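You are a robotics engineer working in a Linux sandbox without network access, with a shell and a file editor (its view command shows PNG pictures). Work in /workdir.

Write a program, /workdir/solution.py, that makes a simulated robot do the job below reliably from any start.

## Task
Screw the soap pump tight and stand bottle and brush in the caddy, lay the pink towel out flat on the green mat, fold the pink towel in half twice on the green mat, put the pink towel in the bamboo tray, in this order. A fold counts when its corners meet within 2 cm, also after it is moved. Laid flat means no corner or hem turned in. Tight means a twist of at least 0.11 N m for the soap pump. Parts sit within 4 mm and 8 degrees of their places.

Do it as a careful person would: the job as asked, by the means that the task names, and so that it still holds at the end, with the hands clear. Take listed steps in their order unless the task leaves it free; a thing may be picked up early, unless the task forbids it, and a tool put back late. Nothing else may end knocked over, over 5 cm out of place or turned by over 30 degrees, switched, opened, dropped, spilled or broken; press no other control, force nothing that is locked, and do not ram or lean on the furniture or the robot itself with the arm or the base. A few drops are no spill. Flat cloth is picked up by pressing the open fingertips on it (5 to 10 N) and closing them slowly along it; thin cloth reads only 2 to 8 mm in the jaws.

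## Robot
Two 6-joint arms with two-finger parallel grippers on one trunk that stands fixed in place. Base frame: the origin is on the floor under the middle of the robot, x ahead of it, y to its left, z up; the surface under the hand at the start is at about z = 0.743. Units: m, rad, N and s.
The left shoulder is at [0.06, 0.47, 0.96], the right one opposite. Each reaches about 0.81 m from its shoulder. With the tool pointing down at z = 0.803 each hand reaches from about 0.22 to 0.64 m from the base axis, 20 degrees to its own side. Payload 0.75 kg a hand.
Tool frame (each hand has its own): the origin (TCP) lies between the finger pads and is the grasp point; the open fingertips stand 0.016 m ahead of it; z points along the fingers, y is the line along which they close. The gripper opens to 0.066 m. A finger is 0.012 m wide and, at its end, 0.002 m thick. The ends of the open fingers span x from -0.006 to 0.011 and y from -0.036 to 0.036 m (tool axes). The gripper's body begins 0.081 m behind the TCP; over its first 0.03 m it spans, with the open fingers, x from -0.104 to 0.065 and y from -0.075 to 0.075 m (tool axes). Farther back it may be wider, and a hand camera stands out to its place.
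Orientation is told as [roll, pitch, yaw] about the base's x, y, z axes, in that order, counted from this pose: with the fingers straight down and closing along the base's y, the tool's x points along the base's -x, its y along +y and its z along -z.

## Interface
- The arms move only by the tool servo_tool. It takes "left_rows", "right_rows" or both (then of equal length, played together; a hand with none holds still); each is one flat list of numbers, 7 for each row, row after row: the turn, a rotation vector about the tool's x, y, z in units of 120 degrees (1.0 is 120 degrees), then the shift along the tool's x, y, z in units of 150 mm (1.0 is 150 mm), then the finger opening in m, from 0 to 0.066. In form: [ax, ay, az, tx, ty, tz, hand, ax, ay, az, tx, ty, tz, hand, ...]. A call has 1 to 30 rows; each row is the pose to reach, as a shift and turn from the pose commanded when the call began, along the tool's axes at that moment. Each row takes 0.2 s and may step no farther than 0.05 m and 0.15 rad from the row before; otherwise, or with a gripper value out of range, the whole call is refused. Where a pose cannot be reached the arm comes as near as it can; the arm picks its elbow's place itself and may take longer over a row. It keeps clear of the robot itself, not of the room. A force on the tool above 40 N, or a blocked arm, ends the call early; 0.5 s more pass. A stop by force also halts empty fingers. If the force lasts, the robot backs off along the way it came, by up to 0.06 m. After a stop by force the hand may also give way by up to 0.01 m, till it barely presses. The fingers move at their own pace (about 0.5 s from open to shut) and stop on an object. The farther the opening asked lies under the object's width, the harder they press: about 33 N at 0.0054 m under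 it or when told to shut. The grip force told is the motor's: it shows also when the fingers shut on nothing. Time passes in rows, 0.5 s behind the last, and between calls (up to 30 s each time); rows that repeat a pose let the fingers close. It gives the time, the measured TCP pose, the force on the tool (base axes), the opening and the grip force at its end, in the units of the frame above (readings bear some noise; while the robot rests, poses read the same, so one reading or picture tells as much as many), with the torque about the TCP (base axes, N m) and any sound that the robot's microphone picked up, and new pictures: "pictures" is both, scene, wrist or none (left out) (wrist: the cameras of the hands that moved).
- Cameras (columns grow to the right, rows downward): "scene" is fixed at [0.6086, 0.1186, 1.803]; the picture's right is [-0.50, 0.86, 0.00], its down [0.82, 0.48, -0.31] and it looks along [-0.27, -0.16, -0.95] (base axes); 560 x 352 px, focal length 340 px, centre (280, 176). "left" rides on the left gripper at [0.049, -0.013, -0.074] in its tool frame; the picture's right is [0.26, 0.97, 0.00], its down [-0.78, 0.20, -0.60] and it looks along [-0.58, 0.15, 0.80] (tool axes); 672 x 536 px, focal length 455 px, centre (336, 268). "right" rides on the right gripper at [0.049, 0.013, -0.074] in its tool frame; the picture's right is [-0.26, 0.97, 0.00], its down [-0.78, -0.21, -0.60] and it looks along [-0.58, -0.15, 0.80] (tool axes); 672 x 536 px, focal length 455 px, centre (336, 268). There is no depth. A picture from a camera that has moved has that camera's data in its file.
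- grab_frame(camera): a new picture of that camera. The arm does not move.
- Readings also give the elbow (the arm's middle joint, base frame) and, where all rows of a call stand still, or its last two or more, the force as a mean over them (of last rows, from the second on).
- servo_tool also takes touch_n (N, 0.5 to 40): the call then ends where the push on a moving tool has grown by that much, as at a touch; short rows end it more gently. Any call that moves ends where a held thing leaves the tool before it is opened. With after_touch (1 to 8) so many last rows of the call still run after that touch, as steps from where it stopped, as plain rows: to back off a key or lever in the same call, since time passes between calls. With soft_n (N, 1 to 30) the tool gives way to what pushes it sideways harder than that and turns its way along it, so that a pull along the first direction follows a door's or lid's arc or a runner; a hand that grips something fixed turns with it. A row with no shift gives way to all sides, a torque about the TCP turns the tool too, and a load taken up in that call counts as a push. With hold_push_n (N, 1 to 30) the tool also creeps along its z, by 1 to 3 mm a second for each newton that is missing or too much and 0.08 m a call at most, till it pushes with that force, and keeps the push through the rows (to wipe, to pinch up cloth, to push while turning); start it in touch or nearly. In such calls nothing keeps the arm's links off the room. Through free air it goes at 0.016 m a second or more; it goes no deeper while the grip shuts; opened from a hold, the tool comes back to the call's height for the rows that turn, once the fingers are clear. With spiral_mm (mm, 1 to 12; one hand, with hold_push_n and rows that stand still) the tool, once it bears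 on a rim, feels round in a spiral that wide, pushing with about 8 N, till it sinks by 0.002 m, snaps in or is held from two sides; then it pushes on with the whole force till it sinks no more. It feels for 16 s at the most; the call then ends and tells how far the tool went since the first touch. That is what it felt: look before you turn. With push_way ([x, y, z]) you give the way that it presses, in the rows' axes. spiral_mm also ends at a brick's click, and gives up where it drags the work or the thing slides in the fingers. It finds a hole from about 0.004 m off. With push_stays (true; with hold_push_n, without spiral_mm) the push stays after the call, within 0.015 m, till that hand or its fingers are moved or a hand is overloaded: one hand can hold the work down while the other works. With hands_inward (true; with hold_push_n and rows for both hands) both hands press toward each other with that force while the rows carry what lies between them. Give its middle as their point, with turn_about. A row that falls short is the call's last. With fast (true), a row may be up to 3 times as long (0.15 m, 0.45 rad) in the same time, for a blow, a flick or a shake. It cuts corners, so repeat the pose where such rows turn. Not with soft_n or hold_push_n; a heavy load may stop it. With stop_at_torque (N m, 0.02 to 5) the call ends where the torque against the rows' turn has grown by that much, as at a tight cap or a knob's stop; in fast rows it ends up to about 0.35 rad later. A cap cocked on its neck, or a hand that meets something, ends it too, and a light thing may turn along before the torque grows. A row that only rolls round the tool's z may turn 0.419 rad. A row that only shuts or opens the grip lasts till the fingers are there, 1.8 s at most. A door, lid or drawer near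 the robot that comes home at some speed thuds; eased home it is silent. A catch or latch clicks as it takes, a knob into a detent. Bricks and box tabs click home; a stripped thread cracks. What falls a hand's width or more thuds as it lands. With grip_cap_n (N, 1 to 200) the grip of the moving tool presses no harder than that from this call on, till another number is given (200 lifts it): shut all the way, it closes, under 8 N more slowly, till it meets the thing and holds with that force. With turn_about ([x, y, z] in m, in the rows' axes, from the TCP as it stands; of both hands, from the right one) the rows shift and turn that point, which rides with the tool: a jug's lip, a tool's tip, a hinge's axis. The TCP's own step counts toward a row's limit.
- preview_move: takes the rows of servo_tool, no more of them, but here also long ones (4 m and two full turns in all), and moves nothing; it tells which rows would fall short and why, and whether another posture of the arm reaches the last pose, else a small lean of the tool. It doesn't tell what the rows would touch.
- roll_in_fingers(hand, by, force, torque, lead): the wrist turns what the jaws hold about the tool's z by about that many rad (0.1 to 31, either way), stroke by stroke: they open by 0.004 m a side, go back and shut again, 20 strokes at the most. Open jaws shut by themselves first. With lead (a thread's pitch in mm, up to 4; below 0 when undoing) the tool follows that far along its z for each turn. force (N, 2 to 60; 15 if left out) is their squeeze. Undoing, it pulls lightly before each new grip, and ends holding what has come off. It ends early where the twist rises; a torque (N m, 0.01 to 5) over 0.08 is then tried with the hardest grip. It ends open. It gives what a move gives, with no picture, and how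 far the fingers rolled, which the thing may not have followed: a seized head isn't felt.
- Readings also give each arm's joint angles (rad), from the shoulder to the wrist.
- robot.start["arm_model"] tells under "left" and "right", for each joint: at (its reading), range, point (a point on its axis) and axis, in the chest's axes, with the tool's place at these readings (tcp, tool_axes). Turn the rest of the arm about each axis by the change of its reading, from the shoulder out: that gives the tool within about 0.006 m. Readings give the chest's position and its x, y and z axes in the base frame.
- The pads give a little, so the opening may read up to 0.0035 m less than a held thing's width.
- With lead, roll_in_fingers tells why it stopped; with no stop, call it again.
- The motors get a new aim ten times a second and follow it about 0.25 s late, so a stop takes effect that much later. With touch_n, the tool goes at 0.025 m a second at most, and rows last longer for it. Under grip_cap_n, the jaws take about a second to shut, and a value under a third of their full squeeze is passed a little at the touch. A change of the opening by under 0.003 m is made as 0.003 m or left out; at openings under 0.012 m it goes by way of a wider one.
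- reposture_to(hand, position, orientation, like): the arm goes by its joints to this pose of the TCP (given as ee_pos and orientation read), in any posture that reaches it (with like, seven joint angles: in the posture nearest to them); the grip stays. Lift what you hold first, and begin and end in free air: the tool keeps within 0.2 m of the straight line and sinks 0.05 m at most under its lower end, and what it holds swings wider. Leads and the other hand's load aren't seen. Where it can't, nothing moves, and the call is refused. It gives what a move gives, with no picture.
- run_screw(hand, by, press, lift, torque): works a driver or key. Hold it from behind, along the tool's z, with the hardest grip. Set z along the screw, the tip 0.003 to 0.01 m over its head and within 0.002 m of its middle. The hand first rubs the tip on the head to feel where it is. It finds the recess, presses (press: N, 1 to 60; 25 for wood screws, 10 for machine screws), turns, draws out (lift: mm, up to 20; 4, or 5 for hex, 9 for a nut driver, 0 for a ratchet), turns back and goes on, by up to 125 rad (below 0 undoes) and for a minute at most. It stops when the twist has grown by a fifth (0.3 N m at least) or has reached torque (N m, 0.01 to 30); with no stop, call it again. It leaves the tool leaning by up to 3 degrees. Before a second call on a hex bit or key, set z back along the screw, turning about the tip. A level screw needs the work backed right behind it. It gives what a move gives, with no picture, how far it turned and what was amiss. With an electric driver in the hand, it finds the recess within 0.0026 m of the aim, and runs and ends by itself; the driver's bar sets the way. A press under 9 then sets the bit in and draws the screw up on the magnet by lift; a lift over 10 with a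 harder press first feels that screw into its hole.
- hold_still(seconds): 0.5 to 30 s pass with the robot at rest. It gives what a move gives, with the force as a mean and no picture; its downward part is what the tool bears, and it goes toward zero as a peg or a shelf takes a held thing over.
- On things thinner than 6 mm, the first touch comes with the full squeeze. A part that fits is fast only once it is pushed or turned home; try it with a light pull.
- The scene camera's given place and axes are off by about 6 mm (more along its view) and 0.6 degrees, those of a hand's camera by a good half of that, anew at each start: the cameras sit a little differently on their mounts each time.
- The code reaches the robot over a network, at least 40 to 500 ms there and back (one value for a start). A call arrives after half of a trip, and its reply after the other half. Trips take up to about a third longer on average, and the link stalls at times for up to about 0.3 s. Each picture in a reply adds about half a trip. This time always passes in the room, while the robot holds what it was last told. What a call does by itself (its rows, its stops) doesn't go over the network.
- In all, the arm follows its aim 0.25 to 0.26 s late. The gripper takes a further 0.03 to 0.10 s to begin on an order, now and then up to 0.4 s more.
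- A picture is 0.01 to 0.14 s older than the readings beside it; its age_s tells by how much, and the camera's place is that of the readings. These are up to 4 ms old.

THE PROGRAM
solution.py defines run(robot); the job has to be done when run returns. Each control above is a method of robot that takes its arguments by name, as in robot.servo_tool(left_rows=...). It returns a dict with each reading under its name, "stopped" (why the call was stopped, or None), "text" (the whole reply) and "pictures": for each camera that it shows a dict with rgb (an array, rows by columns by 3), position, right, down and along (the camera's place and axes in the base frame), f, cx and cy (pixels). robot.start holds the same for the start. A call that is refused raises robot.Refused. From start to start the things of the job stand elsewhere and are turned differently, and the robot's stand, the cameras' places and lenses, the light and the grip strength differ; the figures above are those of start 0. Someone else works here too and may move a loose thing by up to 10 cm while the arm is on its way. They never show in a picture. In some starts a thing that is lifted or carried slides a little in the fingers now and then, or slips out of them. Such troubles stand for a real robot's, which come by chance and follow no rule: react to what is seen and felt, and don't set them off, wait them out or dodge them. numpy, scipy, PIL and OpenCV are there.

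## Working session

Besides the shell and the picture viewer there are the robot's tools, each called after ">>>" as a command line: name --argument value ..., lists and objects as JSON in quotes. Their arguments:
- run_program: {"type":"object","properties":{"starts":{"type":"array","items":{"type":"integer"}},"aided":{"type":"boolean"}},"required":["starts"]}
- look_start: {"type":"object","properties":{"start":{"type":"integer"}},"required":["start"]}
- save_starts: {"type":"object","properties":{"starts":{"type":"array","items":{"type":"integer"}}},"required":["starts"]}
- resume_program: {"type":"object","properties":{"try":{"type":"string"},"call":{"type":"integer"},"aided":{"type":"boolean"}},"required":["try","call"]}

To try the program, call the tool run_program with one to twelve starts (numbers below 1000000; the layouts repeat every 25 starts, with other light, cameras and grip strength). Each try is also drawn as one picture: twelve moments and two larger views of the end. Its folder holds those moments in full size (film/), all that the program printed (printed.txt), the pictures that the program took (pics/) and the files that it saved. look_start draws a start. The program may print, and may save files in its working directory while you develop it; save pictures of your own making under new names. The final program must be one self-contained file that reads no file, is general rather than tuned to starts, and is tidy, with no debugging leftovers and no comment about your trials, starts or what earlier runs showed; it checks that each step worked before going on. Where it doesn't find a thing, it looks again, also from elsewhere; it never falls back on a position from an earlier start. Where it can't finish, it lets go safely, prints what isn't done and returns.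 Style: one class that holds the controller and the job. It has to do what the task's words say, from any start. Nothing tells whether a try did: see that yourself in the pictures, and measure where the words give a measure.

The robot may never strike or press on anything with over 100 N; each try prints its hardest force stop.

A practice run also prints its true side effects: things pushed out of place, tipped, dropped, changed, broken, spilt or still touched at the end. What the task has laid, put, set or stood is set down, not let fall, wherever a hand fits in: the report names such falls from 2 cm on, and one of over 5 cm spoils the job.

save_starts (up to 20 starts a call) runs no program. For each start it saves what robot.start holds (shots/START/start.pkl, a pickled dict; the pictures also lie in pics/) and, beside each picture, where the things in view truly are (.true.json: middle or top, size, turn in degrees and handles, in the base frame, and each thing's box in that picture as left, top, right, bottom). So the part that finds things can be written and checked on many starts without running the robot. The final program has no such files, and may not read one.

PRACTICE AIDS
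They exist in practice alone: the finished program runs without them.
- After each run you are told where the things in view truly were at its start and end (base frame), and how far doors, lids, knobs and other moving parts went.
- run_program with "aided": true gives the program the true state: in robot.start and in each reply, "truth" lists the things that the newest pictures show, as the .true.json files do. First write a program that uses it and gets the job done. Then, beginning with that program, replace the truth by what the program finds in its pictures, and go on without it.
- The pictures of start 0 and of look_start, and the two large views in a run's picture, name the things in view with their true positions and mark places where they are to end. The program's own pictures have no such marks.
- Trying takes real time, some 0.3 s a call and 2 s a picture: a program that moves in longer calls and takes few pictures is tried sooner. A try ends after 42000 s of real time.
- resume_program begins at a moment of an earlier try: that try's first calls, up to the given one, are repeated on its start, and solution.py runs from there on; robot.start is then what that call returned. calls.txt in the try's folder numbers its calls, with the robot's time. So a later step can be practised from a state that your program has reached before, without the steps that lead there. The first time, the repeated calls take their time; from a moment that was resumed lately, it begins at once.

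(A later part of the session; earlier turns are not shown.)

```bash
cd /workdir/dev; cat src/j_motion.py; cat exp/tw6.py devbase.py
```

```text
class Job:
    """The controller of both arms, and the steps of the job."""

    def __init__(self, robot):
        self.robot = robot
        self.reading = robot.start
        self.arm = {hand: self.describe_arm(hand) for hand in HANDS}
        self.white = {}
        self.scene_error = np.zeros(6)
        self.mat = None
        self.things = {}
        self.held = None
        self.cargo = None

    def describe_arm(self, hand):
        start, side = self.robot.start, SIDE[hand]
        links = arm_links(start["arm_model"][hand], np.array(start["chest position"]))
        joints = np.delete(start[hand + "_joint angles"], 2)
        right, along = unit(np.array([0.2558 * side, 0.9667, 0])), unit(np.array([-0.577, 0.1526 * side, 0.8024]))
        picture = start["pictures"][hand]
        camera = SimpleNamespace(position=np.array([0.0485, -0.013 * side, -0.074]),
                                 axes=np.c_[right, np.cross(along, right), along], f=picture["f"],
                                 centre=np.array([picture["cx"], picture["cy"]]) - 0.5)
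        return SimpleNamespace(links=links, camera=camera, offset=np.zeros(6), goal=joints, command=joints,
                               way=np.zeros(6), bias=np.zeros((2, 6)), sure=False, opening=start[hand + "_grip_width"])

    # ------------------------------------------------------------ where the arms are

    def read_joints(self, hand):
        """Joint angles as the motors tell them, refined by the more finely resolved pose reading."""
        rough = np.delete(self.reading[hand + "_joint angles"], 2)
        axes = Rotation.from_euler("xyz", self.reading[hand + "_orientation"]).as_matrix() @ DOWNWARD
        fine = inverse(self.arm[hand].links, np.array(self.reading[hand + "_ee_pos"]), axes, rough, -0.1)
        return fine if fine is not None and np.abs(fine - rough).max() < 0.006 else rough

    def joints(self, hand):
        return self.read_joints(hand) + self.arm[hand].offset

    def pose(self, hand):
        return forward(self.arm[hand].links, self.joints(hand))

    def goal(self, hand):
        return forward(self.arm[hand].links, self.arm[hand].goal)

    def width(self, hand):
        return self.reading[hand + "_grip_width"]

    def solve(self, hand, position, axes, near=None, margin=0.11):
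        arm = self.arm[hand]
        return inverse(arm.links, position, axes, arm.goal if near is None else near, margin)

    def outward(self, hand, point):
        return heading(point - self.arm[hand].links.shoulder)

    def within_reach(self, hand, position, axes):
        links = self.arm[hand].links
        slack = links.upper + links.fore - norm(position - links.hand * axes[:, 2] - links.shoulder)
        return slack > 0.015 and self.solve(hand, position, axes) is not None

    # ------------------------------------------------------------ moving

    def line(self, hand, position, axes=None, step=0.035, start=None):
        """Joint angles along a straight line to a pose."""
        joints = self.arm[hand].goal if start is None else start
        origin, first = forward(self.arm[hand].links, joints)
        swing = np.zeros(3) if axes is None else turn_of(axes @ first.T)
        count = 1 + int(max(norm(position - origin) / step, norm(swing) / (3.5 * step)))
        path = []
        for share in np.arange(1, count + 1) / count:
            joints = self.solve(hand, origin + share * (position - origin), turn(share * swing) @ first, joints, 0.06)
            if joints is None:
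                raise Failure(f"the {hand} hand cannot reach {np.round(position, 3)}")
            path.append(joints)
        return path

    def arc(self, hand, joints, step=0.04, start=None):
        """Joint angles along a straight line in joint space."""
        first = self.arm[hand].goal if start is None else start
        poses = [forward(self.arm[hand].links, first + share * (joints - first)) for share in np.linspace(0, 1, 9)]
        pace = max(max(norm(b[0] - a[0]) / step, norm(turn_of(b[1] @ a[1].T)) / (3.4 * step))
                   for a, b in zip(poses, poses[1:]))
        count = 1 + int(max(8 * pace, np.abs(joints - first).max() / 0.25))
        return list(first + np.arange(1, count + 1)[:, None] / count * (joints - first))

    def commands(self, hand, path):
        """The joint commands that make the sagging, sticking joints follow a path."""
        arm = self.arm[hand]
        previous, way, result = self.joints(hand), arm.way, []
        for joints in path:
            way = np.clip(way + (joints - previous) / 0.004, -1, 1)
            sag, band = sag_and_friction(arm.links, joints)
            bias = arm.bias[0] * (1 - way) / 2 + arm.bias[1] * (1 + way) / 2
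            result.append(np.clip(joints - arm.offset - sag + way * band - bias,
                                  arm.links.limits[:, 0] + 0.01, arm.links.limits[:, 1] - 0.01))
            previous = joints
        arm.way = way
        return result

    def follow(self, paths, openings=None, free=True, **options):
        """Plays joint paths of one or both hands together. Returns why the robot stopped, if it did."""
        count = max(len(path) for path in paths.values())
        tracks = {}
        for hand, path in paths.items():
            arm = self.arm[hand]
            path = list(path) + [path[-1]] * (count - len(path))
            wanted = np.broadcast_to((openings or {}).get(hand, arm.opening), count)
            tracks[hand] = np.c_[[arm.command] + self.commands(hand, path), np.r_[wanted[0], wanted]]
            arm.goal, arm.opening = path[-1], float(wanted[-1])
        stopped = self.play(tracks, **options)
        for hand in paths:
            arm = self.arm[hand]
            if stopped or "hold_push_n" in options or "soft_n" in options:
                arm.goal = self.joints(hand)
            elif free:
                error = np.clip(self.joints(hand) - arm.goal, -0.03, 0.03) * (np.abs(arm.way) == 1)
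                arm.bias = np.clip(arm.bias + error * np.where([arm.way < 0, arm.way > 0], 1.0, 0.4), -0.05, 0.05)
        return stopped

    def play(self, tracks, turn_limit=0.145, **options):
        """Sends tracks of joint commands and openings, split into steps and calls that the robot accepts."""
        pieces = 1
        for hand, track in tracks.items():
            poses = [forward(self.arm[hand].links, row[:6]) for row in track]
            pieces = np.maximum(pieces, [1 + int(max(norm(b[0] - a[0]) / 0.048, norm(turn_of(b[1] @ a[1].T)) / turn_limit))
                                         for a, b in zip(poses, poses[1:])])
        times = np.concatenate([k + np.arange(1, n + 1) / n for k, n in enumerate(pieces)])
        for first in range(0, len(times), 30):
            sent, rows = {}, {}
            for hand, track in tracks.items():
                arm = self.arm[hand]
                sent[hand] = np.array([np.interp(times[first:first + 30], np.arange(len(track)), column)
                                       for column in track.T]).T
                origin, frame = forward(arm.links, arm.command)
                rows[hand + "_rows"] = []
                for row in sent[hand]:
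                    position, axes = forward(arm.links, row[:6])
                    rows[hand + "_rows"] += np.r_[turn_of(frame.T @ axes) / np.radians(120),
                                                  (position - origin) @ frame / 0.15, np.clip(row[6], 0, OPEN)].tolist()
            self.reading = self.robot.servo_tool(**rows, **options)
            stopped = self.reading["stopped"] or ("out of reach" if "out of reach" in self.reading["text"] else None)
            for hand in tracks:
                self.track_command(hand, sent[hand][:, :6], stopped, options)
            if stopped:
                return stopped
        return None

    def track_command(self, hand, sent, stopped, options):
        """Works out what the arm is now commanded to, also where a call ended early or gave way."""
        arm = self.arm[hand]
        yielded = "hold_push_n" in options or "soft_n" in options
        if not stopped and not yielded:
            arm.command = sent[-1]
            return
        joints = self.read_joints(hand)
        neutral = joints - sag_and_friction(arm.links, joints)[0]
        command = sent[-1]
        if stopped:
            track = np.vstack([arm.command, sent])
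            dense = np.vstack([np.linspace(a, b, 20) for a, b in zip(track, track[1:])])
            command = dense[np.argmin(norm((dense - neutral) * [1, 1, 1, 0.3, 0.3, 0.3]))]
        if yielded:
            position, axes = forward(arm.links, neutral)
            position = position + axes[:, 2] * (0.009 + options.get("hold_push_n", 0) / 1400)
            estimate = inverse(arm.links, position, forward(arm.links, command)[1], command, -0.1)
            command = neutral if estimate is None else estimate
        arm.command, arm.way, arm.bias, arm.sure = command, np.zeros(6), arm.bias - arm.bias.mean(0), False

    def resync(self, hand):
        """In free air, makes the arm's command exactly what the controller takes it to be."""
        arm = self.arm[hand]
        position, axes = forward(arm.links, arm.command)
        try:
            self.reading = self.robot.reposture_to(
                hand=hand, position=position.tolist(), like=np.insert(arm.command, 2, 0).tolist(),
                orientation=Rotation.from_matrix(axes @ DOWNWARD).as_euler("xyz").tolist())
        except self.robot.Refused:
            return
        arm.bias, arm.sure = arm.bias - arm.bias.mean(0), True

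    def move(self, hand, position, axes=None, opening=None, step=0.035, **options):
        return self.follow({hand: self.line(hand, position, axes, step)},
                           None if opening is None else {hand: opening}, **options)

    def swing(self, hand, position, axes, opening=None):
        """Goes to a pose through free air by the shortest way of the joints."""
        joints = self.solve(hand, position, axes)
        if joints is None:
            raise Failure(f"the {hand} hand cannot reach {np.round(position, 3)}")
        for _ in range(2):
            stopped = self.follow({hand: self.arc(hand, joints)}, None if opening is None else {hand: opening})
            if self.arm[hand].sure:
                break
            self.resync(hand)
        return stopped

    def travel(self, hand, position, axes, opening=None):
        """Goes to a pose over the top of whatever stands on the table."""
        here, frame = self.goal(hand)
        if norm((position - here)[:2]) < 0.03 and norm(turn_of(axes @ frame.T)) < 0.3 and self.arm[hand].sure:
            return self.move(hand, position, axes, opening)
        if here[2] < SAFE_Z - 0.01:
            self.move(hand, self.pulled_in(hand, at_height(here, SAFE_Z), frame), step=0.045)
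        self.swing(hand, self.pulled_in(hand, at_height(position, max(position[2], SAFE_Z)), axes), axes, opening)
        if position[2] < SAFE_Z:
            self.move(hand, position)

    def pulled_in(self, hand, position, axes):
        """A position, brought nearer to the shoulder if it is out of reach."""
        for pull in np.arange(0, 0.15, 0.005):
            nearer = position - pull * level(self.outward(hand, position))
            if self.within_reach(hand, nearer, axes):
                return nearer
        return position

    def settle(self, hand, sideways=0.001, upright=0.003, tries=6):
        """Nudges the command until the tool really stands at its goal."""
        for _ in range(tries):
            error = self.pose(hand)[0] - self.goal(hand)[0]
            if norm(error[:2]) < sideways and abs(error[2]) < upright:
                return
            self.follow({hand: [self.arm[hand].goal]})

    def set_fingers(self, hand, opening, rows=3, **options):
        """Moves the fingers and leaves the arm's command as it is."""
        arm = self.arm[hand]
        arm.opening = opening
        self.play({hand: np.tile(np.r_[arm.command, opening], (rows + 1, 1))}, **options)
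        if "hold_push_n" in options:
            arm.goal = self.joints(hand)
        return self.width(hand)

    def roll(self, hand, angle, pace=0.38, **options):
        """Turns only the last joint, clockwise as the hand sees it. Returns the angle turned, and any stop."""
        arm = self.arm[hand]
        sense, before = arm.links.sense[5], self.read_joints(hand)[5]
        track = np.tile(np.r_[arm.command, arm.opening], (2 + int(abs(angle) / pace), 1))
        track[:, 5] += np.linspace(0, angle * sense, len(track))
        stopped = self.play({hand: track}, 0.41, **options)
        arm.goal = np.r_[arm.goal[:5], self.joints(hand)[5]]
        return (self.read_joints(hand)[5] - before) * sense, stopped

    def roll_room(self, hand):
        """How far the last joint can still be turned back (negative) and on."""
        arm = self.arm[hand]
        return np.sort((arm.links.limits[5] + [0.12, -0.12] - arm.command[5]) * arm.links.sense[5])

    def park(self, *hands):
        for _ in range(2):
            if not self.follow({hand: self.arc(hand, PARK_POSTURE) for hand in hands}):
                return
            for hand in hands:
                self.resync(hand)

    # ------------------------------------------------------------ cameras

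    def hand_view(self, hand, joints):
        camera = self.arm[hand].camera
        position, axes = forward(self.arm[hand].links, joints)
        return SimpleNamespace(position=position + axes @ camera.position, axes=axes @ camera.axes,
                               f=camera.f, centre=camera.centre, name=hand)

    def look(self, name):
        """A new picture with its camera's corrected place."""
        reply = self.robot.grab_frame(camera=name)
        self.reading = {**self.reading, **reply}
        picture = reply["pictures"][name]
        if name == "scene":
            view = SimpleNamespace(position=np.array(picture["position"]), f=picture["f"], name=name,
                                   axes=np.c_[picture["right"], picture["down"], picture["along"]],
                                   centre=np.array([picture["cx"], picture["cy"]]) - 0.5)
            view = shifted(view, self.scene_error)
        else:
            view = self.hand_view(name, self.joints(name))
            view.opening, view.mount = self.width(name), self.arm[name].camera
        view.rgb, view.white = picture["rgb"], self.white.get(name)
        return view

    def calibrate(self):
        """Finds the mat, the cameras' true places and the joints' zero errors from the mat's edges."""
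        for hand in HANDS:
            self.resync(hand)
        self.follow({hand: self.line(hand, at_height(self.goal(hand)[0], 1.05)) for hand in HANDS},
                    dict.fromkeys(HANDS, OPEN))
        shots = {hand: [] for hand in HANDS}
        for posture in SURVEY_POSTURES:
            self.follow({hand: self.arc(hand, posture) + [posture] for hand in HANDS})
            for hand in HANDS:
                rgb = self.look(hand).rgb
                shots[hand].append((self.read_joints(hand), rgb, *mat_border(rgb, 5)))
        self.park(*HANDS)
        scene = self.look("scene")
        border, table = mat_border(scene.rgb, 3)
        if len(border) < 30:
            raise Failure("the green mat is not in view")
        self.white["scene"] = np.median(table, 0)
        for hand in HANDS:
            table = np.vstack([shot[3] for shot in shots[hand]])
            self.white[hand] = np.median(table, 0)
            mean = np.mean([shot[1][..., 1] for shot in shots[hand]], 0, dtype=np.float32)
            self.arm[hand].camera = fit_mount(self.arm[hand].camera, cv2.GaussianBlur(mean, (0, 0), 1))
        self.fit_arms(shots, scene, border)

    def fit_arms(self, shots, scene, border):
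        flat = on_plane(scene, border, MAT_Z)[:, :2]
        middle, size, angle = cv2.minAreaRect(flat.astype(np.float32))
        first = np.r_[middle, wrap(np.radians(angle) + (size[0] > size[1]) * np.pi / 2, np.pi)]
        cameras = {hand: self.arm[hand].camera for hand in HANDS}
        spread = np.r_[[0.05] * 3, [0.008] * 3, [0.01] * 3,
                       ([0.02, 0.008, 0.008, 0.03, 0.03, 0.04] + [0.0003] * 3 + [0.002] * 3) * 2]

        def misfit(x):
            mat = first + x[:3]
            parts = [x / spread * 3, border_misfit(shifted(scene, x[3:9]), border, mat)]
            for hand, own in zip(HANDS, x[9:].reshape(2, 12)):
                self.arm[hand].camera = shifted(cameras[hand], own[6:])
                parts += [border_misfit(self.hand_view(hand, joints + own[:6]), pixels[::2], mat)
                          for joints, _, pixels, _ in shots[hand]]
            return np.concatenate(parts)

        def robust(x, scale):
            values = misfit(x)
            seen = values[len(x):]
            return np.r_[values[:len(x)], np.sign(seen) * scale * np.sqrt(np.log1p((seen / scale) ** 2))]

        x = np.zeros(len(spread))
        for scale in (20, 5, 1.5):
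            x = least_squares(robust, x, args=(scale,), x_scale=spread, max_nfev=12).x
        if np.median(np.abs(misfit(x))) > 1.5:
            raise Failure("the cameras do not agree on where the mat is")
        self.mat, self.scene_error = first + x[:3], x[3:9]
        for hand, own in zip(HANDS, x[9:].reshape(2, 12)):
            self.arm[hand].offset = own[:6]
            self.arm[hand].goal = self.arm[hand].goal + own[:6]

OPTIONS.update(across=lambda v,c:v//3+c,stack=lambda v,c:v//3+c)
def report(j,name):
    C=np.array(j.truths['pink towel']['own_corners']); D=norm(C[:,None,:2]-C[:,:2])
    if name=='FOLD1':
        C=C[np.argsort(C[:,1])]; j.say(name,[np.int32(mm(np.diff(P[np.argsort(P[:,2])],axis=0)[0])).tolist() for P in (C[:2],C[2:])])
        return max(norm((C[0]-C[1])[:2]),norm((C[2]-C[3])[:2]))
    j.say(name,mm(D.max()),np.int32(mm(C[np.argsort(C[:,2])]-C[np.argmin(C[:,2])])).tolist()); return D.max()
def towel(j):
    global lies_flat
    real=lies_flat; t=[0]
    lies_flat=lambda s: real(s) or (j.reading['time_s']>t[0]+220 and s.area>.94*TOWEL.prod())
    for attempt in range(9):
        try:
            t[0]=j.reading['time_s']
            sheet=j.spread_towel(); j.state('flat%d'%j.cycle); j.say('FLAT',j.truths['pink towel']['lies_open'])
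            j.fold_long(sheet); sheet=j.survey(2); e=report(j,'FOLD1'); j.state('fold1_%d'%j.cycle)
            j.watch('left',sheet.corners[-1,1],.25,.1,0.); j.park('left')
            if e<.06:
                j.fold_across(sheet); sheet=j.survey(4); e=report(j,'FOLD2'); j.state('fold2_%d'%j.cycle)
                for k in range(3):
                    if e>.07: break
                    j.watch('left',sheet.corners[-1,1],.25,.7,-1.); j.park('left')
                    j.move_stack(sheet,np.array([.33,-.04,MAT_Z]),level(-np.pi/2)); sheet=j.survey(4); e=report(j,'MOVED'); j.cycle+=1
                else:
                    j.stow(sheet); j.survey(4); report(j,'TRAY')
                    j.watch('right',j.things['tray'][0],.3,.2,0.)
            j.cycle+=1
        except Failure as e:
            j.say('RETRY',e); j.tw()
            j.drop_towel()
def run(robot):
    j=Dev(robot); j.quick()
    try:
        if j.variant>=100:
            scene=j.look('scene')
            for s in (BOTTLE,BRUSH,CADDY): j.notice(scene,s)
        else:
            j.fill_caddy(); j.truth_line(BOTTLE,BRUSH,CADDY); j.say('FILLED')
        towel(j)
    except Failure as e: j.say('FAIL',e)
    except TimeUp: j.say('TIMEUP')
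    j.done()
# ======================= development only =======================
import pickle, time, os, sys
np.set_printoptions(precision=4,suppress=True,linewidth=170)
def mm(v): return np.round(np.asarray(v)*1000,1)
OPTIONS={}
class TimeUp(BaseException): pass
class Dev(Job):
    cap=4500; cycle=0
    def __init__(self,robot):
        self.resumed=robot.start['time_s']>0.5
        self.t0=time.time(); self.lags=[]; self.views=[]; self.verbose=False
        if self.resumed:
            s0=pickle.load(open('/workdir/shots/0/start.pkl','rb')); real=robot.start
            robot.start={**s0,**real,'pictures':s0['pictures'],'arm_model':s0['arm_model']}
        super().__init__(robot)
        try: self.variant=int(os.getcwd().split('start')[-1])
        except Exception: self.variant=0
        self.key='%.4f_%.4f_%.1f'%(robot.start['left_ee_pos'][0],robot.start['right_ee_pos'][1],robot.start['pictures'].get('scene',{}).get('f',0))
        self.truths={t['name']:t for t in robot.start.get('truth',[])}
    def say(self,*a):
        with open('log.txt','a') as f: print('[%5.1f]'%self.reading['time_s'],*a,file=f)
        if a and str(a[0]).isupper() and a[0]!='TOWEL': print('[%5.1f r%4.0f]'%(self.reading['time_s'],time.time()-self.t0),*a,flush=True)
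    def truth(self,name,cam='scene'):
        if cam: self.look(cam)
        return self.truths.get(name)
    def look(self,name):
        v=super().look(name)
        for t in self.reading.get('truth',[]): self.truths[t['name']]=t
        d={k:w for k,w in vars(v).items() if k!='rgb'}; d['t']=self.reading['time_s']; d['truth']=self.reading.get('truth'); d['n']=len(self.views)
        d['pose']={h:self.pose(h) for h in HANDS}; d['white']=self.white.get(name); d['mat']=self.mat; d['width']={h:self.width(h) for h in HANDS}
        os.makedirs('v',exist_ok=True); cv2.imwrite('v/%03d_%s.png'%(d['n'],name),v.rgb[...,::-1]); self.views.append(d); v.n=d['n']
        pickle.dump(self.views,open('views.pkl','wb')); return v
    def follow(self,paths,openings=None,free=True,**o):
        if time.time()-self.t0>self.cap: raise TimeUp()
        before={h:self.read_joints(h) for h in paths}
        s=super().follow(paths,openings,free,**o)
        for h in paths:
            a=self.arm[h]
            if not s and not o and free: self.lags.append((h,before[h],self.read_joints(h),a.command.copy(),a.way.copy(),np.array(paths[h][-2] if len(paths[h])>1 else before[h])-paths[h][-1]))
            if self.verbose or s: self.say(h,len(paths[h]),'at',mm(self.pose(h)[0]),'err',mm(self.pose(h)[0]-forward(a.links,paths[h][-1])[0]),'F',self.reading[h+'_contact_force'],'w',mm(self.width(h)),(s or '')[:200])
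        return s
    def state(self,name):
        pickle.dump({k:v for k,v in vars(self).items() if k not in('variant','robot','reading','t0','views','lags','resumed')},open(name+'.pkl','wb')); self.say('state',name,'time',self.reading['time_s'])
    def restore(self,path): vars(self).update(pickle.load(open('/workdir/runs/'+path+'.pkl','rb')))
    def adopt(self,path,sync=HANDS):
        self.restore(path)
        for h in HANDS:
            a=self.arm[h]; q=self.read_joints(h); a.goal=self.joints(h); a.command=q-sag_and_friction(a.links,q)[0]; a.way=np.zeros(6); a.bias*=0
            a.opening=self.width(h) if self.width(h)>.02 else 0.
            if h in sync: self.resync(h)
    def quick(self):
        f='/workdir/dev/cal/'+self.key+'.pkl'
        if os.path.exists(f):
            c=pickle.load(open(f,'rb')); self.mat,self.scene_error,self.white=c[:3]
            for h in HANDS:
                self.resync(h); self.arm[h].offset,self.arm[h].camera=c[3][h]; self.arm[h].goal=self.arm[h].goal+self.arm[h].offset
            self.follow({h:self.line(h,at_height(self.goal(h)[0],1.05)) for h in HANDS}); self.park(*HANDS)
        else:
            self.calibrate()
            pickle.dump((self.mat,self.scene_error,self.white,{h:(self.arm[h].offset,self.arm[h].camera) for h in HANDS}),open('cal_'+self.key+'.pkl','wb'))
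        self.say('mat',self.mat)
    def tw(self):
        t=self.truth('pink towel')
        if t: self.say('TOWEL',np.int32(mm(t['own_corners'])).tolist(),t['lies_open'],t['top_z'],'tips',[np.int32(mm(self.pose(h)[0]+self.pose(h)[1]@FINGERTIP)).tolist() for h in HANDS],[float(mm(self.width(h))) for h in HANDS])
        return t
    def true_pose(self,shape):
        t=self.truths.get({'brush':'nail brush','caddy':'stone caddy',FILLED.name:'stone caddy','tray':'bamboo tray',DISPENSER.name:'soap bottle'}.get(shape.name,shape.name))
        return t
    def seen(self,shape,pose,quality=None,before=None):
        t=self.true_pose(shape)
        if pose is None: self.say('  see',shape.name,'NONE'); return
        c=placed(pose,np.array({'soap pump':[.0055,0,.0215],'caddy':[0,0,.017],FILLED.name:[0,0,.017],'brush':[0,0,.033],'tray':[0,0,.011]}.get(shape.name,[0,0,.054])))
        self.say('  see',shape.name,mm(pose[0]).tolist(),'tilt %.0f'%np.degrees(np.arccos(np.clip(pose[1][2,2],-1,1))),'err',t and mm(c-t['centre']).tolist(),'' if quality is None else 'q %.2f'%quality,'' if before is None else 'moved %s'%mm(pose[0]-before[0]).tolist())
    def truth_line(self,*shapes):
        if not self.truths: return
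        self.look('left'); self.say('  true',*[(s.name[-5:],np.int32(mm(t['centre'])).tolist(),t['yaw'],t['tilt']) for s in shapes for t in [self.true_pose(s)] if t],'F',self.reading['left_contact_force'],'T',self.reading['left_ft_torque'])
    def option(self,name,*values):
        v=values[OPTIONS.get(name,lambda n,c:0)(self.variant,self.cycle)%len(values)]; self.say('option',name,v); return v
    def pushing(self): return self.variant%3!=2
    def tail(self):
        return ' | '.join(l for l in self.reading['text'].split('\n') if not l.startswith(('left_','right_','chest','time_s','truth')))[:500]
    def done(self): pickle.dump(self.lags,open('lags.pkl','wb'))
```

```bash
cd /workdir/dev; cat src/m_things.py; cat /tmp/t.py; cat mock.py
```

```text
    # ------------------------------------------------------------ finding the small things

    def drawn(self, view, *shapes):
        """The part of a picture that these things cover, with a margin."""
        parts = [placed(self.things[shape.name], part) for shape in shapes if shape.name in self.things
                 for part in shape.parts + shape.bulk]
        return cv2.dilate(silhouette(view, parts).view(np.uint8), np.ones((7, 7), np.uint8)) > 0

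    def notice(self, view, shape, track=False):
        """Notes where a thing rests, if a picture shows it. Tracking, its last pose is tried first."""
        last, pose, quality = self.things.get(shape.name), None, 0
        hidden = self.drawn(view, *[CADDY] * (shape is PUMP))
        if track:
            pose, quality = fit_outline(view, shape, last, CLOSE_BY, hidden)
            pose = at_height(pose[0], last[0][2]), pose[1]
        if quality < 0.75:
            pose = find(view, shape, self.mat, hidden)
            if pose is not None and shape in (PUMP, DISPENSER) and pose[1][2, 2] > 0.9 and view.name != "scene":
                pose = pose[0], facing_nozzle(view, pose[0] + (shape is DISPENSER) * SCREWED)
        if pose is not None:
            self.things[shape.name] = pose
        self.seen(shape, pose, quality)
        return pose is not None

    def middle(self, shape):
        return placed(self.things[shape.name], shape.middle)

    def upright(self, shape):
        return self.things[shape.name][1][2, 2] > 0.9

    def locate(self, shape):
        """Looks for a thing where it was last, then with the scene camera, then all over the table."""
        def close_look(spot):
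            distance = norm((spot - self.arm["left"].links.shoulder)[:2])
            return self.notice(self.watch("left", spot, 0.3, np.clip(2 * distance - 0.45, 0, 0.4)), shape, shape is FILLED)

        if shape.name in self.things and close_look(self.middle(shape)):
            return
        self.park("left")
        if self.notice(self.look("scene"), shape) and close_look(self.middle(shape)):
            return
        for x, y in ((0.3, 0.4), (0.47, 0.4), (0.64, 0.4), (0.64, 0.22), (0.47, 0.22), (0.3, 0.22), (0.3, 0.03), (0.47, 0.03)):
            if close_look(np.array([x, y, TABLE_Z + 0.03])) and close_look(self.middle(shape)):
                return
        raise Failure(f"the {shape.name} was not found")

    # ------------------------------------------------------------ taking, carrying and setting down

    def columns(self, but):
        """Upright cylinders (x, y, top, radius) that hold the small things, except one."""
        return np.array([[*placed(pose, np.array(middle)) + radius * UP, radius] for name, pose in self.things.items()
                         if SHAPES[name] is not but for middle, radius in SHAPES[name].columns]).reshape(-1, 4)

    def has_room(self, position, axes, opening, shape, margin, hand="left"):
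        """Whether a hand can come to a pose from above without touching anything but a thing."""
        if not all(self.within_reach(hand, position + rise * UP, axes) for rise in (0, 0.035)):
            return False
        points, columns = placed((position, axes), gripper_points(opening)), self.columns(shape)
        beside = norm(points[:, None, :2] - columns[:, :2]) - columns[:, 3]
        platform = np.maximum(points[:, 0] - PLATFORM_X, points[:, 2] - PLATFORM_Z)
        own_base = norm((points - self.arm[hand].links.shoulder)[:, :2]) - BASE_RADIUS
        return (np.all(np.maximum(beside, 2 * (points[:, 2:] - columns[:, 2])) > margin)
                and min(platform.min(), own_base.min()) > margin
                and points[:, 2].min() > ground_height(self.mat, position) + 0.001)

    def upright_grips(self, shape, feet, grip, opening):
        """Tool poses with one common lean that hold a round thing standing at each of several places."""
        for margin in (0.014, 0.007, 0.0):
            for lean in np.radians(sorted(range(-32, 53, 4), key=lambda lean: abs(lean - 1))):
                poses = []
                for foot in feet:
                    frames = (tool_axes(self.outward("left", foot) + spin, lean)
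                              for spin in np.radians(sorted(range(-135, 136, 15), key=abs)))
                    options = ((foot + grip[0] * UP - axes @ [PAD_X, 0, grip[1]], axes) for axes in frames)
                    poses.append(next((pose for pose in options if self.has_room(*pose, opening, shape, margin)), None))
                if all(poses):
                    return poses
        raise Failure(f"there is no room to hold the {shape.name}")

    def collar_grip(self, shape, pose, height):
        """A tool pose over the pump's collar, with the nozzle between the fingers."""
        out = self.outward("left", pose[0])
        for lean in np.radians(np.arange(0, 30, 4)):
            for flip in (0, np.pi):
                axes = tool_axes(out + flip + wrap(heading(pose[1][:, 0]) - out, np.pi), lean, out)
                if self.upright(shape) and self.has_room(pose[0] + height * UP, axes, 0.055, shape, 0.002):
                    return pose[0] + height * UP, axes
        raise Failure(f"there is no room to hold the {shape.name}")

    def take(self, shape, plan, opening, force, hover):
        """Grips a thing with the left hand as a plan for its pose says, following it if it is moved meanwhile."""
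        for _ in range(4):
            position, axes = plan(self.things[shape.name])
            self.travel("left", self.pulled_in("left", position - hover * axes[:, 2] + 0.012 * axes[:, 0], axes), axes, opening)
            for _ in range(2):
                if not self.notice(self.look("left"), shape, track=True):
                    self.locate(shape)
                    break
                target, frame = plan(self.things[shape.name])
                if norm(target - position) > 0.012 or norm(turn_of(frame @ axes.T)) > 0.3:
                    break
                position, axes = target, frame
                self.move("left", position - 0.8 * hover * axes[:, 2], axes)
            else:
                return self.close_on(shape, position, axes, force)
        raise Failure(f"the {shape.name} could not be approached")

    def close_on(self, shape, position, axes, force):
        """The last stretch of a grip, corrected by a look between the fingers."""
        expected = self.things[shape.name]
        stopped = self.move("left", position, axes, step=0.012)
        pose, quality = fit_outline(self.look("left"), shape, expected, CLOSE_BY, reach=0.005)
        self.seen(shape, pose, quality)
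        if stopped or quality < 0.4:
            raise Failure(f"the {shape.name} is not between the fingers")
        shift = placed(pose, shape.middle) - placed(expected, shape.middle)
        self.move("left", position + np.clip(shift, [-0.01, -0.01, 0], 0.01))
        self.settle("left", 0.0012, 0.002, 4)
        origin, frame = in_frame(self.pose("left"), pose)
        width = self.set_fingers("left", 0.0, 7, grip_cap_n=force)
        self.say("grip", shape.name, mm(width), mm(origin))
        if abs(width - shape.width) > 0.005:
            raise Failure(f"the {shape.name} could not be gripped")
        self.held = origin - np.array([0, origin[1] - frame[1, 2] * (origin @ frame[:, 2]), 0]), frame
        self.cargo, self.things[shape.name] = shape, pose

    def foot(self):
        return placed(self.pose("left"), self.held[0])

    def check_hold(self):
        shape = self.cargo
        self.things[shape.name] = compose(self.pose("left"), self.held)
        if self.width("left") < shape.width - 0.008:
            self.cargo = None
            raise Failure(f"the {shape.name} slipped from the fingers")

    def turned_like(self, axes):
        """The left tool's axes, turned about the vertical to face the way these do."""
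        first = self.goal("left")[1]
        return about_z(heading((axes @ first.T)[:, 0])) @ first

    def carry(self, position, axes):
        """Carries the held thing to above a tool pose, by the way on which it can stay lowest."""
        shape, (start, first) = self.cargo, self.goal("left")
        columns, swing = self.columns(shape), heading((axes @ first.T)[:, 0])
        spin = self.spin("left") + swing - wrap(self.outward("left", position) - self.outward("left", start))
        swing += wrap(spin) - spin
        body = placed(compose((start, first), self.held), np.vstack(shape.parts + shape.bulk))
        under, radius = start[2] - body[:, 2].min(), norm((body - self.foot())[:, :2]).max()
        shares = np.linspace(0, 1, 2 + int(max(norm(position - start) / 0.022, abs(swing) / 0.12)))
        frames = [about_z(share * swing) @ first for share in shares]
        aside = np.cross(unit(at_height(position - start, 0)), UP)
        options = []
        for bow in np.linspace(-0.16, 0.16, 9):
            points = start + shares[:, None] * (position - start) + bow * np.sin(np.pi * shares)[:, None] * aside
            feet = points + [frame @ self.held[0] for frame in frames]
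            near = norm(feet[:, None, :2] - columns[:, :2]) < columns[:, 3] + radius + 0.02
            floor = np.where(near, columns[:, 2], MAT_Z).max(1, initial=MAT_Z) + 0.015 + under
            floor[-1] = max(floor[-1], position[2])
            points[:, 2] = (floor - 0.02 * np.maximum(np.abs(np.subtract.outer(*[np.arange(len(floor))] * 2)) - 1, 0)).max(1)
            fine = all(self.has_room(point, frame, shape.width, shape, 0.004) for point, frame in zip(points[1:-1], frames[1:-1]))
            options.append((points[:, 2].mean() + 0.05 * abs(bow) + (not fine), points))
        cost, points = min(options, key=lambda option: option[0])
        if cost > 1.5:
            points = options[4][1]
            points[:, 2] = np.maximum(points[:, 2], columns[:, 2].max() + 0.015 + under)
        path = []
        for point, frame in zip(points, frames):
            path += self.line("left", self.pulled_in("left", point, frame), frame, 0.033, path[-1] if path else None)
        stopped = self.follow({"left": path})
        self.check_hold()
        if stopped:
            raise Failure(f"the way of the {shape.name} was blocked")

    def put_down(self, foot, axes=None):
        """Carries the held thing's foot to a spot of the mat and sets it down there."""
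        here, first = self.goal("left")
        if axes is None:
            swing = self.outward("left", foot) - self.outward("left", here) - self.spin("left")
            frames = [about_z(swing + extra) @ first for extra in np.radians(sorted(range(-135, 136, 15), key=abs))]
            axes = next((frame for frame in frames
                         if self.has_room(foot - frame @ self.held[0], frame, OPEN, self.cargo, 0.005)), frames[0])
        self.carry(foot - axes @ self.held[0], axes)
        self.set_down(foot - axes @ self.held[0])

    def set_down(self, position):
        """Lowers what the left hand holds until it rests, and lets go."""
        shape = self.cargo
        self.move("left", position + 0.008 * UP, step=0.01)
        self.settle("left", 0.003, 0.002, 2)
        self.check_hold()
        self.move("left", position - 0.001 * UP, step=0.003, free=False)
        self.things[shape.name] = compose((position, self.goal("left")[1]), self.held)
        self.let_go()

    def let_go(self):
        """Opens the left hand and draws it back from what stands between its fingers."""
        self.cargo = None
        self.set_fingers("left", min(OPEN, max(self.arm["left"].opening, self.width("left") + 0.022)), 4)
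        here, axes = self.goal("left")
        if here[2] < SAFE_Z:
            self.move("left", self.pulled_in("left", here - 0.07 * axes[:, 2], axes), step=0.02)

    def recover(self):
        """After a step has failed: sets down what is held, and gets both hands clear."""
        if self.cargo:
            lying = not self.upright(self.cargo)
            spot = LYING_SPOT + 0.02 * UP if lying else BOTTLE_SPOT if self.cargo in (BOTTLE, DISPENSER) else STANDING_SPOT
            self.resync("left")
            try:
                self.put_down(spot)
            except Failure:
                pass
        self.let_go()
        if self.goal("right")[0][2] < SAFE_Z:
            self.release_bottle()

    def persist(self, step, *arguments, attempts=4):
        """Does a step, and begins it anew where it fails."""
        for attempt in range(attempts):
            try:
                return step(*arguments)
            except Failure as failure:
                self.say("RETRY", failure)
                self.recover()
                if attempt == attempts - 1:
                    raise

    # ------------------------------------------------------------ fitting one thing into another

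    def sight(self, base, mouth):
        """Measures the held thing and another in one picture. Returns the offset from its foot to a spot of the other."""
        shape, view = self.cargo, self.look("left")
        self.check_hold()
        pose, quality = fit_outline(view, shape, self.things[shape.name], IN_HAND, reach=0.005)
        self.seen(shape, pose, quality, self.things[shape.name])
        if quality > 0.6:
            self.things[shape.name], self.held = pose, in_frame(self.pose("left"), pose)
        hidden = self.drawn(view, *(other for other in SHAPES.values() if other not in (base, CADDY)))
        pose, quality = fit_outline(view, base, self.things[base.name], CLOSE_BY * [1, 1, 0.5, 1, 1, 0.3], hidden)
        self.seen(base, pose, quality, self.things[base.name])
        if quality > 0.3:
            self.things[base.name] = pose
        elif base is FILLED:
            quality = fit_outline(view, DISPENSER, self.in_hole(DISPENSER, base), CLOSE_BY / 2, self.drawn(view, shape), 0.004)[1] / 2
        return placed(self.things[base.name], mouth) - self.foot(), quality

    def press_down(self, distance):
        """Lowers the left hand in short steps straight over its spot, until it has gone so far or bears on something."""
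        spot = self.goal("left")[0]
        aim = spot.copy()
        for height in np.arange(0.004, distance + 0.008, 0.004):
            aim[2] = spot[2] - height
            stopped = self.move("left", aim, step=0.0021, free=False)
            drift = self.pose("left")[0] - at_height(spot, aim[2])
            if stopped or drift[2] > 0.006:
                return
            aim -= np.clip(0.5 * drift, -0.0008, 0.0008)

    def seat(self, base, mouth, axes, depth, play, aside=0.0):
        """Brings the held thing's foot over an opening of another thing and lowers it in by a depth."""
        def aim(offset):
            frame = self.goal("left")[1]
            frame = turn(turn_between((frame @ self.held[1])[:, 2], UP)) @ frame
            return placed(self.things[base.name], mouth) + offset - frame @ self.held[0], frame

        axes = self.turned_like(axes)
        self.carry(placed(self.things[base.name], mouth) + 0.025 * UP + aside * axes[:, 0] - axes @ self.held[0], axes)
        self.set_fingers("left", 0.0, 4)
        if self.sight(base, mouth)[1] < 0.3:
            raise Failure(f"the {base.name} is not where it was")
        for nudge in ([0, 0, 0], [0, 0, 0], [1, 0, 0], [-1, 0, 0], [0, 1, 0], [0, -1, 0]):
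            self.move("left", *aim(0.014 * UP), step=0.02)
            self.sight(base, mouth)
            self.move("left", *aim(0.005 * UP + play * axes @ nudge), step=0.005)
            self.settle("left", 0.0006, 0.003, 6)
            self.say("settled", mm(self.pose("left")[0] - self.goal("left")[0])); self.truth_line(self.cargo, base)
            self.press_down(depth + 0.005)
            sunk = self.sight(base, mouth)[0]
            self.say("sunk", mm(sunk)); self.truth_line(self.cargo, base)
            if sunk[2] > 0.3 * depth:
                return
        raise Failure(f"the {self.cargo.name} does not go into its place")

    # ------------------------------------------------------------ the pump, the bottle and the brush

    def fetch_bottle(self):
        """Stands the bottle on the mat, where both hands reach it."""
        def grips(pose):
            return self.upright_grips(BOTTLE, [pose[0], BOTTLE_SPOT], (0.06, 0.0), OPEN)

        self.take(BOTTLE, lambda pose: grips(pose)[0], OPEN, 25, 0.085)
        self.put_down(BOTTLE_SPOT)

    def lay_pump(self):
        """Lays the pump on the mat with its head pointing away from the left shoulder."""
        def plan(pose):
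            collar, along = placed(pose, 0.011 * UP), heading(pose[1][:, 2])
            out = self.outward("left", collar)
            for margin in (0.008, 0.0):
                for off, lean in sorted(((off, lean) for off in (0, -15, 15, -30, 30, -75, 75) for lean in range(0, 45, 4)),
                                        key=lambda option: 1.5 * abs(option[0]) + option[1]):
                    axes = tool_axes(along + np.radians(off), np.radians(lean), out)
                    for rise in (0.0, 0.003, 0.006):
                        position = collar + rise * UP - axes @ [PAD_X, 0, 0.007]
                        if self.has_room(position, axes, 0.048, PUMP, margin):
                            return position, axes
            raise Failure("there is no room to hold the soap pump")

        self.take(PUMP, plan, 0.048, 15, 0.06)
        swing = about_z(self.outward("left", LYING_SPOT) - heading(self.things[PUMP.name][1][:, 2]))
        self.put_down(LYING_SPOT + 0.0195 * UP, swing @ self.goal("left")[1])

    def stand_pump(self):
        """Takes the lying pump with the hand leaning back, and swings it upright."""
        pose = self.things[PUMP.name]
        axes = tool_axes(heading(pose[1][:, 2]), np.radians(-38))
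        position = placed(pose, 0.0125 * UP) - axes @ [PAD_X, 0, 0.008]
        self.travel("left", position - 0.04 * axes[:, 2], axes, 0.05)
        self.close_on(PUMP, position, axes, 10)
        frame = tool_axes(self.outward("left", STANDING_SPOT), np.radians(50))
        rim = placed(self.held, lathed((15.7, 0)))
        end = at_height(STANDING_SPOT - frame @ self.held[0], MAT_Z - (rim @ frame.T)[:, 2].min())
        path = self.line("left", position + 0.03 * UP)
        self.follow({"left": path + self.line("left", end + 0.025 * UP, frame, start=path[-1])})
        self.set_down(end)

    def hold_bottle(self, shape):
        """The right hand grips the bottle from the side."""
        pose = self.things[shape.name]
        axes = tool_axes(self.outward("right", pose[0]) + 0.35, np.radians(85))
        grip = 0.066 * UP - axes @ [PAD_X, 0, 0.004]
        self.travel("right", pose[0] + grip - 0.08 * axes[:, 2] + 0.005 * UP, axes, OPEN)
        for back in (0.04, 0.0):
            pose, quality = fit_outline(self.look("right"), shape, pose, CLOSE_BY * [1, 1, 1.5, 3, 3, 1], reach=0.012)
            self.seen(shape, pose, quality, self.things[shape.name])
            if quality < 0.35:
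                raise Failure("the soap bottle is not where it was")
            self.move("right", pose[0] + grip - back * axes[:, 2], step=0.012)
        self.settle("right", tries=3)
        if abs(self.set_fingers("right", 0.0, 7, grip_cap_n=25) - BOTTLE.width) > 0.005:
            raise Failure("the soap bottle could not be held")

    def release_bottle(self):
        self.set_fingers("right", OPEN)
        here, axes = self.goal("right")
        self.move("right", here - 0.08 * axes[:, 2], step=0.02)
        self.move("right", at_height(self.goal("right")[0], SAFE_Z))
        self.park("right")

    def put_on_pump(self):
        """Brings the bottle and the pump to the mat, and seats the pump on the bottle's neck."""
        self.locate(BOTTLE)
        if norm((self.things[BOTTLE.name][0] - BOTTLE_SPOT)[:2]) > 0.02:
            self.fetch_bottle()
        for _ in range(4):
            self.locate(PUMP)
            pose = self.things[PUMP.name]
            if self.upright(PUMP):
                break
            aside = wrap(heading(pose[1][:, 2]) - self.outward("left", LYING_SPOT))
            if abs(aside) < 0.3 and norm((pose[0] - LYING_SPOT)[:2]) < 0.025:
                self.stand_pump()
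            else:
                self.lay_pump()
        self.take(PUMP, lambda pose: self.collar_grip(PUMP, pose, COLLAR_GRIP), 0.055, 30, 0.065)
        self.hold_bottle(BOTTLE)
        self.seat(BOTTLE, NECK, tool_axes(self.outward("left", BOTTLE_SPOT) + 0.5), 0.0065, 0.0012)
        del self.things[PUMP.name]
        self.things[DISPENSER.name] = self.things.pop(BOTTLE.name)

    def take_dispenser(self):
        self.take(DISPENSER, lambda pose: self.collar_grip(DISPENSER, pose, SCREWED[2] + COLLAR_GRIP), 0.055, 30, 0.06)

    def regrip_collar(self, spot, back):
        """Opens the left hand, turns it back by an angle, and takes the collar anew with the fingers upright."""
        position = at_height(spot, self.pose("left")[0][2])
        self.set_fingers("left", OPEN)
        self.move("left", position, self.unleaned("left"))
        self.roll("left", -back)
        if not self.arm["left"].sure:
            self.resync("left")
        self.move("left", position, self.unleaned("left"))
        self.settle("left", 0.0012, 0.002, 3)
        if abs(self.set_fingers("left", 0.0, 6, grip_cap_n=30) - PUMP.width) > 0.005:
            raise Failure("the soap pump could not be gripped")
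        self.move("left", position - 0.003 * UP, free=False)

    def tighten(self, spot):
        """Screws the seated pump tight. The hand goes back by half turns, which keep the nozzle between its fingers."""
        if norm(self.goal("left")[1][:2, 2]) > 0.05:
            self.regrip_collar(spot, 0.0)
        stops = 0
        for _ in range(16):
            turned, stopped = self.roll("left", self.roll_room("left")[1], 0.2, stop_at_torque=0.2)
            self.say("stroke %.2f" % turned, mm(self.pose("left")[0]), mm(self.width("left")), (stopped or "")[:90]); self.truth_line(PUMP, BOTTLE)
            if self.width("left") < PUMP.width - 0.005:
                raise Failure("the soap pump slipped from the fingers")
            stops = stops + 1 if stopped and turned < 0.6 else int(bool(stopped))
            if stops == 2:
                return
            if not stopped or self.roll_room("left")[1] < 1.0:
                self.regrip_collar(spot, np.pi)
        raise Failure("the soap pump does not get tight")

    def screw_on_pump(self):
        if DISPENSER.name in self.things:
            self.locate(DISPENSER)
            self.take_dispenser()
            self.cargo = None
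            self.hold_bottle(DISPENSER)
        else:
            self.put_on_pump()
            self.cargo = None
        self.state("on")
        self.tighten(self.foot())
        self.let_go()
        self.release_bottle()

    def in_hole(self, shape, caddy):
        return placed(self.things[caddy.name], HOLES[shape.name] - 0.026 * UP), np.eye(3)

    def stand_in_caddy(self, shape, caddy):
        def grips(pose):
            return self.upright_grips(shape, [pose[0], self.in_hole(shape, caddy)[0] + 0.002 * UP], (0.055, 0.006), 0.05)

        self.locate(caddy)
        self.locate(shape)
        if shape is BRUSH:
            self.take(shape, lambda pose: grips(pose)[0], 0.05, 25, 0.06)
            axes = grips(self.things[shape.name])[1][1]
        else:
            self.take_dispenser()
            out = self.outward("left", self.in_hole(shape, caddy)[0])
            axes = tool_axes(out + wrap(heading(self.things[caddy.name][1][:, 1]) - out, np.pi))
        self.seat(caddy, HOLES[shape.name], axes, 0.026, 0.003, 0.03)
        self.let_go()
        place = self.in_hole(shape, caddy)
        pose, quality = fit_outline(self.look("left"), shape, place, CLOSE_BY)
        self.seen(shape, pose, quality, place)
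        if quality < 0.5 or norm(pose[0] - place[0]) > 0.012:
            raise Failure(f"the {shape.name} does not stand in the caddy")

    def fill_caddy(self):
        scene = self.look("scene")
        for shape in (CADDY, BOTTLE, BRUSH, PUMP):
            self.notice(scene, shape)
        self.persist(self.screw_on_pump)
        self.state("tight")
        self.persist(self.stand_in_caddy, DISPENSER, CADDY)
        del self.things[DISPENSER.name]
        self.things[FILLED.name] = self.things.pop(CADDY.name)
        self.persist(self.stand_in_caddy, BRUSH, FILLED)
        self.rise("left")
import sys; sys.path.insert(0,'/workdir/dev')
from mock import *
OPTIONS={}
Mock.option=lambda s,n,*v:v[OPTIONS.get(n,lambda k,c:0)(s.variant,0)%len(v)]
Mock.resync=lambda s,h:None; Mock.pushing=lambda s:s.variant%3!=2; Mock.tail=lambda s:''
exec(open('/workdir/dev/exp/tw6.py').read())
def mask(x,y,sx,sy,yaw=0):
    L=(GRID-[x,y,0])@about_z(yaw); return (abs(L[...,0])<sx/2)&(abs(L[...,1])<sy/2)
def sheet(j,*a): return sheet_of(mask(*a))
tip0=lib.cloth_tip; rng=np.random.default_rng(0)
for k,mat in enumerate([(.38,-.005,0),(.43,.045,0),(.43,-.005,0),(.38,.045,0)]*4):
    j=Mock(mat); j.loud=k==int(sys.argv[1]); j.variant=100+k; j.reading={h+'_contact_force':[0,0,0] for h in HANDS}; j.scene=None
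    j.things={FILLED.name:(j.on_mat(-.08,.315,0.0),about_z(k))}
    hy=[-.23,.15][k//8]; heap=(norm(GRID[...,:2]-[.66,hy])<.08)|mask(.64,hy+.07,.08,.08,.8)
    lib.cloth_map=lambda v,z:(heap,~heap)
    off=[np.r_[rng.uniform(-.08,.08,2),-rng.uniform(.33,.44)]]
    def ray(v):
        hold=max(HANDS,key=lambda h:j.fingertip(h)[2]); t=j.fingertip(hold)+off[0]; p=project(v,t)
        if not(5<p[0]<667 and 5<p[1]<531): print(k,'tip out of view',p)
        return v.position,unit(t-v.position)
    lib.lowest_ray=ray
    sbs=j.side_by_side
    def side(h):
        n={x:len(j.trail[x]) for x in HANDS}; d0=norm(j.fingertip('left')-j.fingertip('right')); sbs(h)
        m=min(len(j.trail[x])-n[x] for x in HANDS); P=[[ (lambda p,R:p+R@FINGERTIP)(*forward(j.arm[x].links,q)) for q in j.trail[x][-m:]] for x in HANDS]
        j.say('dist',mm(d0),mm(norm(np.subtract(*P))),'minz',np.array(P)[...,2].min()); off[0]=np.r_[rng.uniform(-.08,.08,2),-.49]
    j.side_by_side=side
    lib.cloth_tip=lambda c,d,n=None:tip0(c,d,n) if n is not None and n[0]>.5 else (n,-d)
    h=HANDS[k//4%2]; lib.top_flap=lambda v,m:(h,np.array([.29,m+.1*SIDE[h],0]))
    j.notice=lambda *a:True; j.things['tray']=(j.on_mat(-.01,-.39),np.eye(3))
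    xc=mat[0]+np.clip(.4-mat[0],-.022,.022); yc=mat[1]-.015
    try:
        j.shake_out(sheet_of(heap)); j.park(*HANDS); j.say('--- again'); lib.cloth_tip=tip0
        j.lay_again(sheet(j,xc,yc,.297,.435,.1),1); j.park(*HANDS); j.say('--- again')
        j.lay_again(sheet(j,xc,yc,.297,.435,-.1),-1); j.park(*HANDS); j.say('--- fold')
        heap=mask(xc,yc,.297,.435,.03)
        j.fold_long(sheet_of(heap)); j.park(*HANDS); j.say('--- fold2')
        x=xc-.075; s=sheet(j,x,yc,.15,.435); j.watch('left',s.corners[-1,1],.25,.1,0.); j.park('left')
        heap=mask(x,yc,.15,.435); l0=j.look
        def look(n):
            global heap
            if n=='scene': heap=mask(x,-.03,.15,.22)
            return l0(n)
        j.look=look
        j.fold_across(s); j.park(*HANDS); j.say('--- stow')
        s=sheet_of(heap); j.watch('left',s.corners[-1,1],.25,.7,-1.); j.park('left')
        j.move_stack(s,np.array([.33,-.04,MAT_Z]),level(-np.pi/2)); j.park(*HANDS)
        j.stow(s); j.park(*HANDS); j.watch('right',j.things['tray'][0],.3,.2,0.); j.drop_towel()
        print(k,round(j.t),'maxstep',[round(np.abs(np.diff(j.trail[h],axis=0)).max(),2) for h in HANDS])
    except Failure as e:
        import traceback; print(k,e,[f.name for f in traceback.extract_tb(e.__traceback__)])
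"""kinematic dry run: perfect arms, no pictures"""
import sys,pickle; sys.path.insert(0,'/workdir/dev')
import lib; from lib import *
np.set_printoptions(precision=3,suppress=True,linewidth=170)
lib.mm=mm=lambda v: np.round(np.asarray(v)*1000,1)
class Mock(Job):
    def __init__(s,mat=(.38,-.005,0)):
        super().__init__(SimpleNamespace(start=pickle.load(open('/workdir/shots/0/start.pkl','rb')))); s.mat=np.array(mat); s.t=0; s.variant=0; s.loud=True
        for h in HANDS: s.arm[h].goal=PARK_POSTURE.copy(); s.arm[h].sure=True
        s.trail={h:[] for h in HANDS}
    def say(s,*a):
        if s.loud: print('[%.1f]'%s.t,*a)
    def tw(s): return {'own_corners':[s.on_mat(x,y-.02) for x in(-.14,.14) for y in (-.215,.215)]}
    def state(s,n): pass
    def joints(s,h): return s.arm[h].goal
    def pose(s,h): p,R=s.goal(h); return p+.005*UP,R
    def read_joints(s,h): return s.arm[h].goal
    def width(s,h): return max(s.arm[h].opening,.003)
    def play(s,tracks,**o): s.t+=.2*len(next(iter(tracks.values())))+.7
    def follow(s,paths,openings=None,free=True,**o):
        n=max(map(len,paths.values())); s.t+=.2*n+.7
        for h,p in paths.items():
            p=np.array([s.arm[h].goal]+list(p)); s.trail[h]+=list(p); s.arm[h].goal=p[-1]
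            if openings and h in openings: s.arm[h].opening=float(np.ravel(openings[h])[-1])
            P,R=s.goal(h); s.say(h,len(p)-1,'tip',mm(P+R@FINGERTIP),'lean %.0f'%np.degrees(np.arccos(-R[2,2])),'q',p[-1],'maxstep %.2f'%np.abs(np.diff(p,axis=0)).max())
    def look(s,name):
        s.t+=.4
        v=s.hand_view(name,s.joints(name)) if name!='scene' else SimpleNamespace(name=name)
        return v
```

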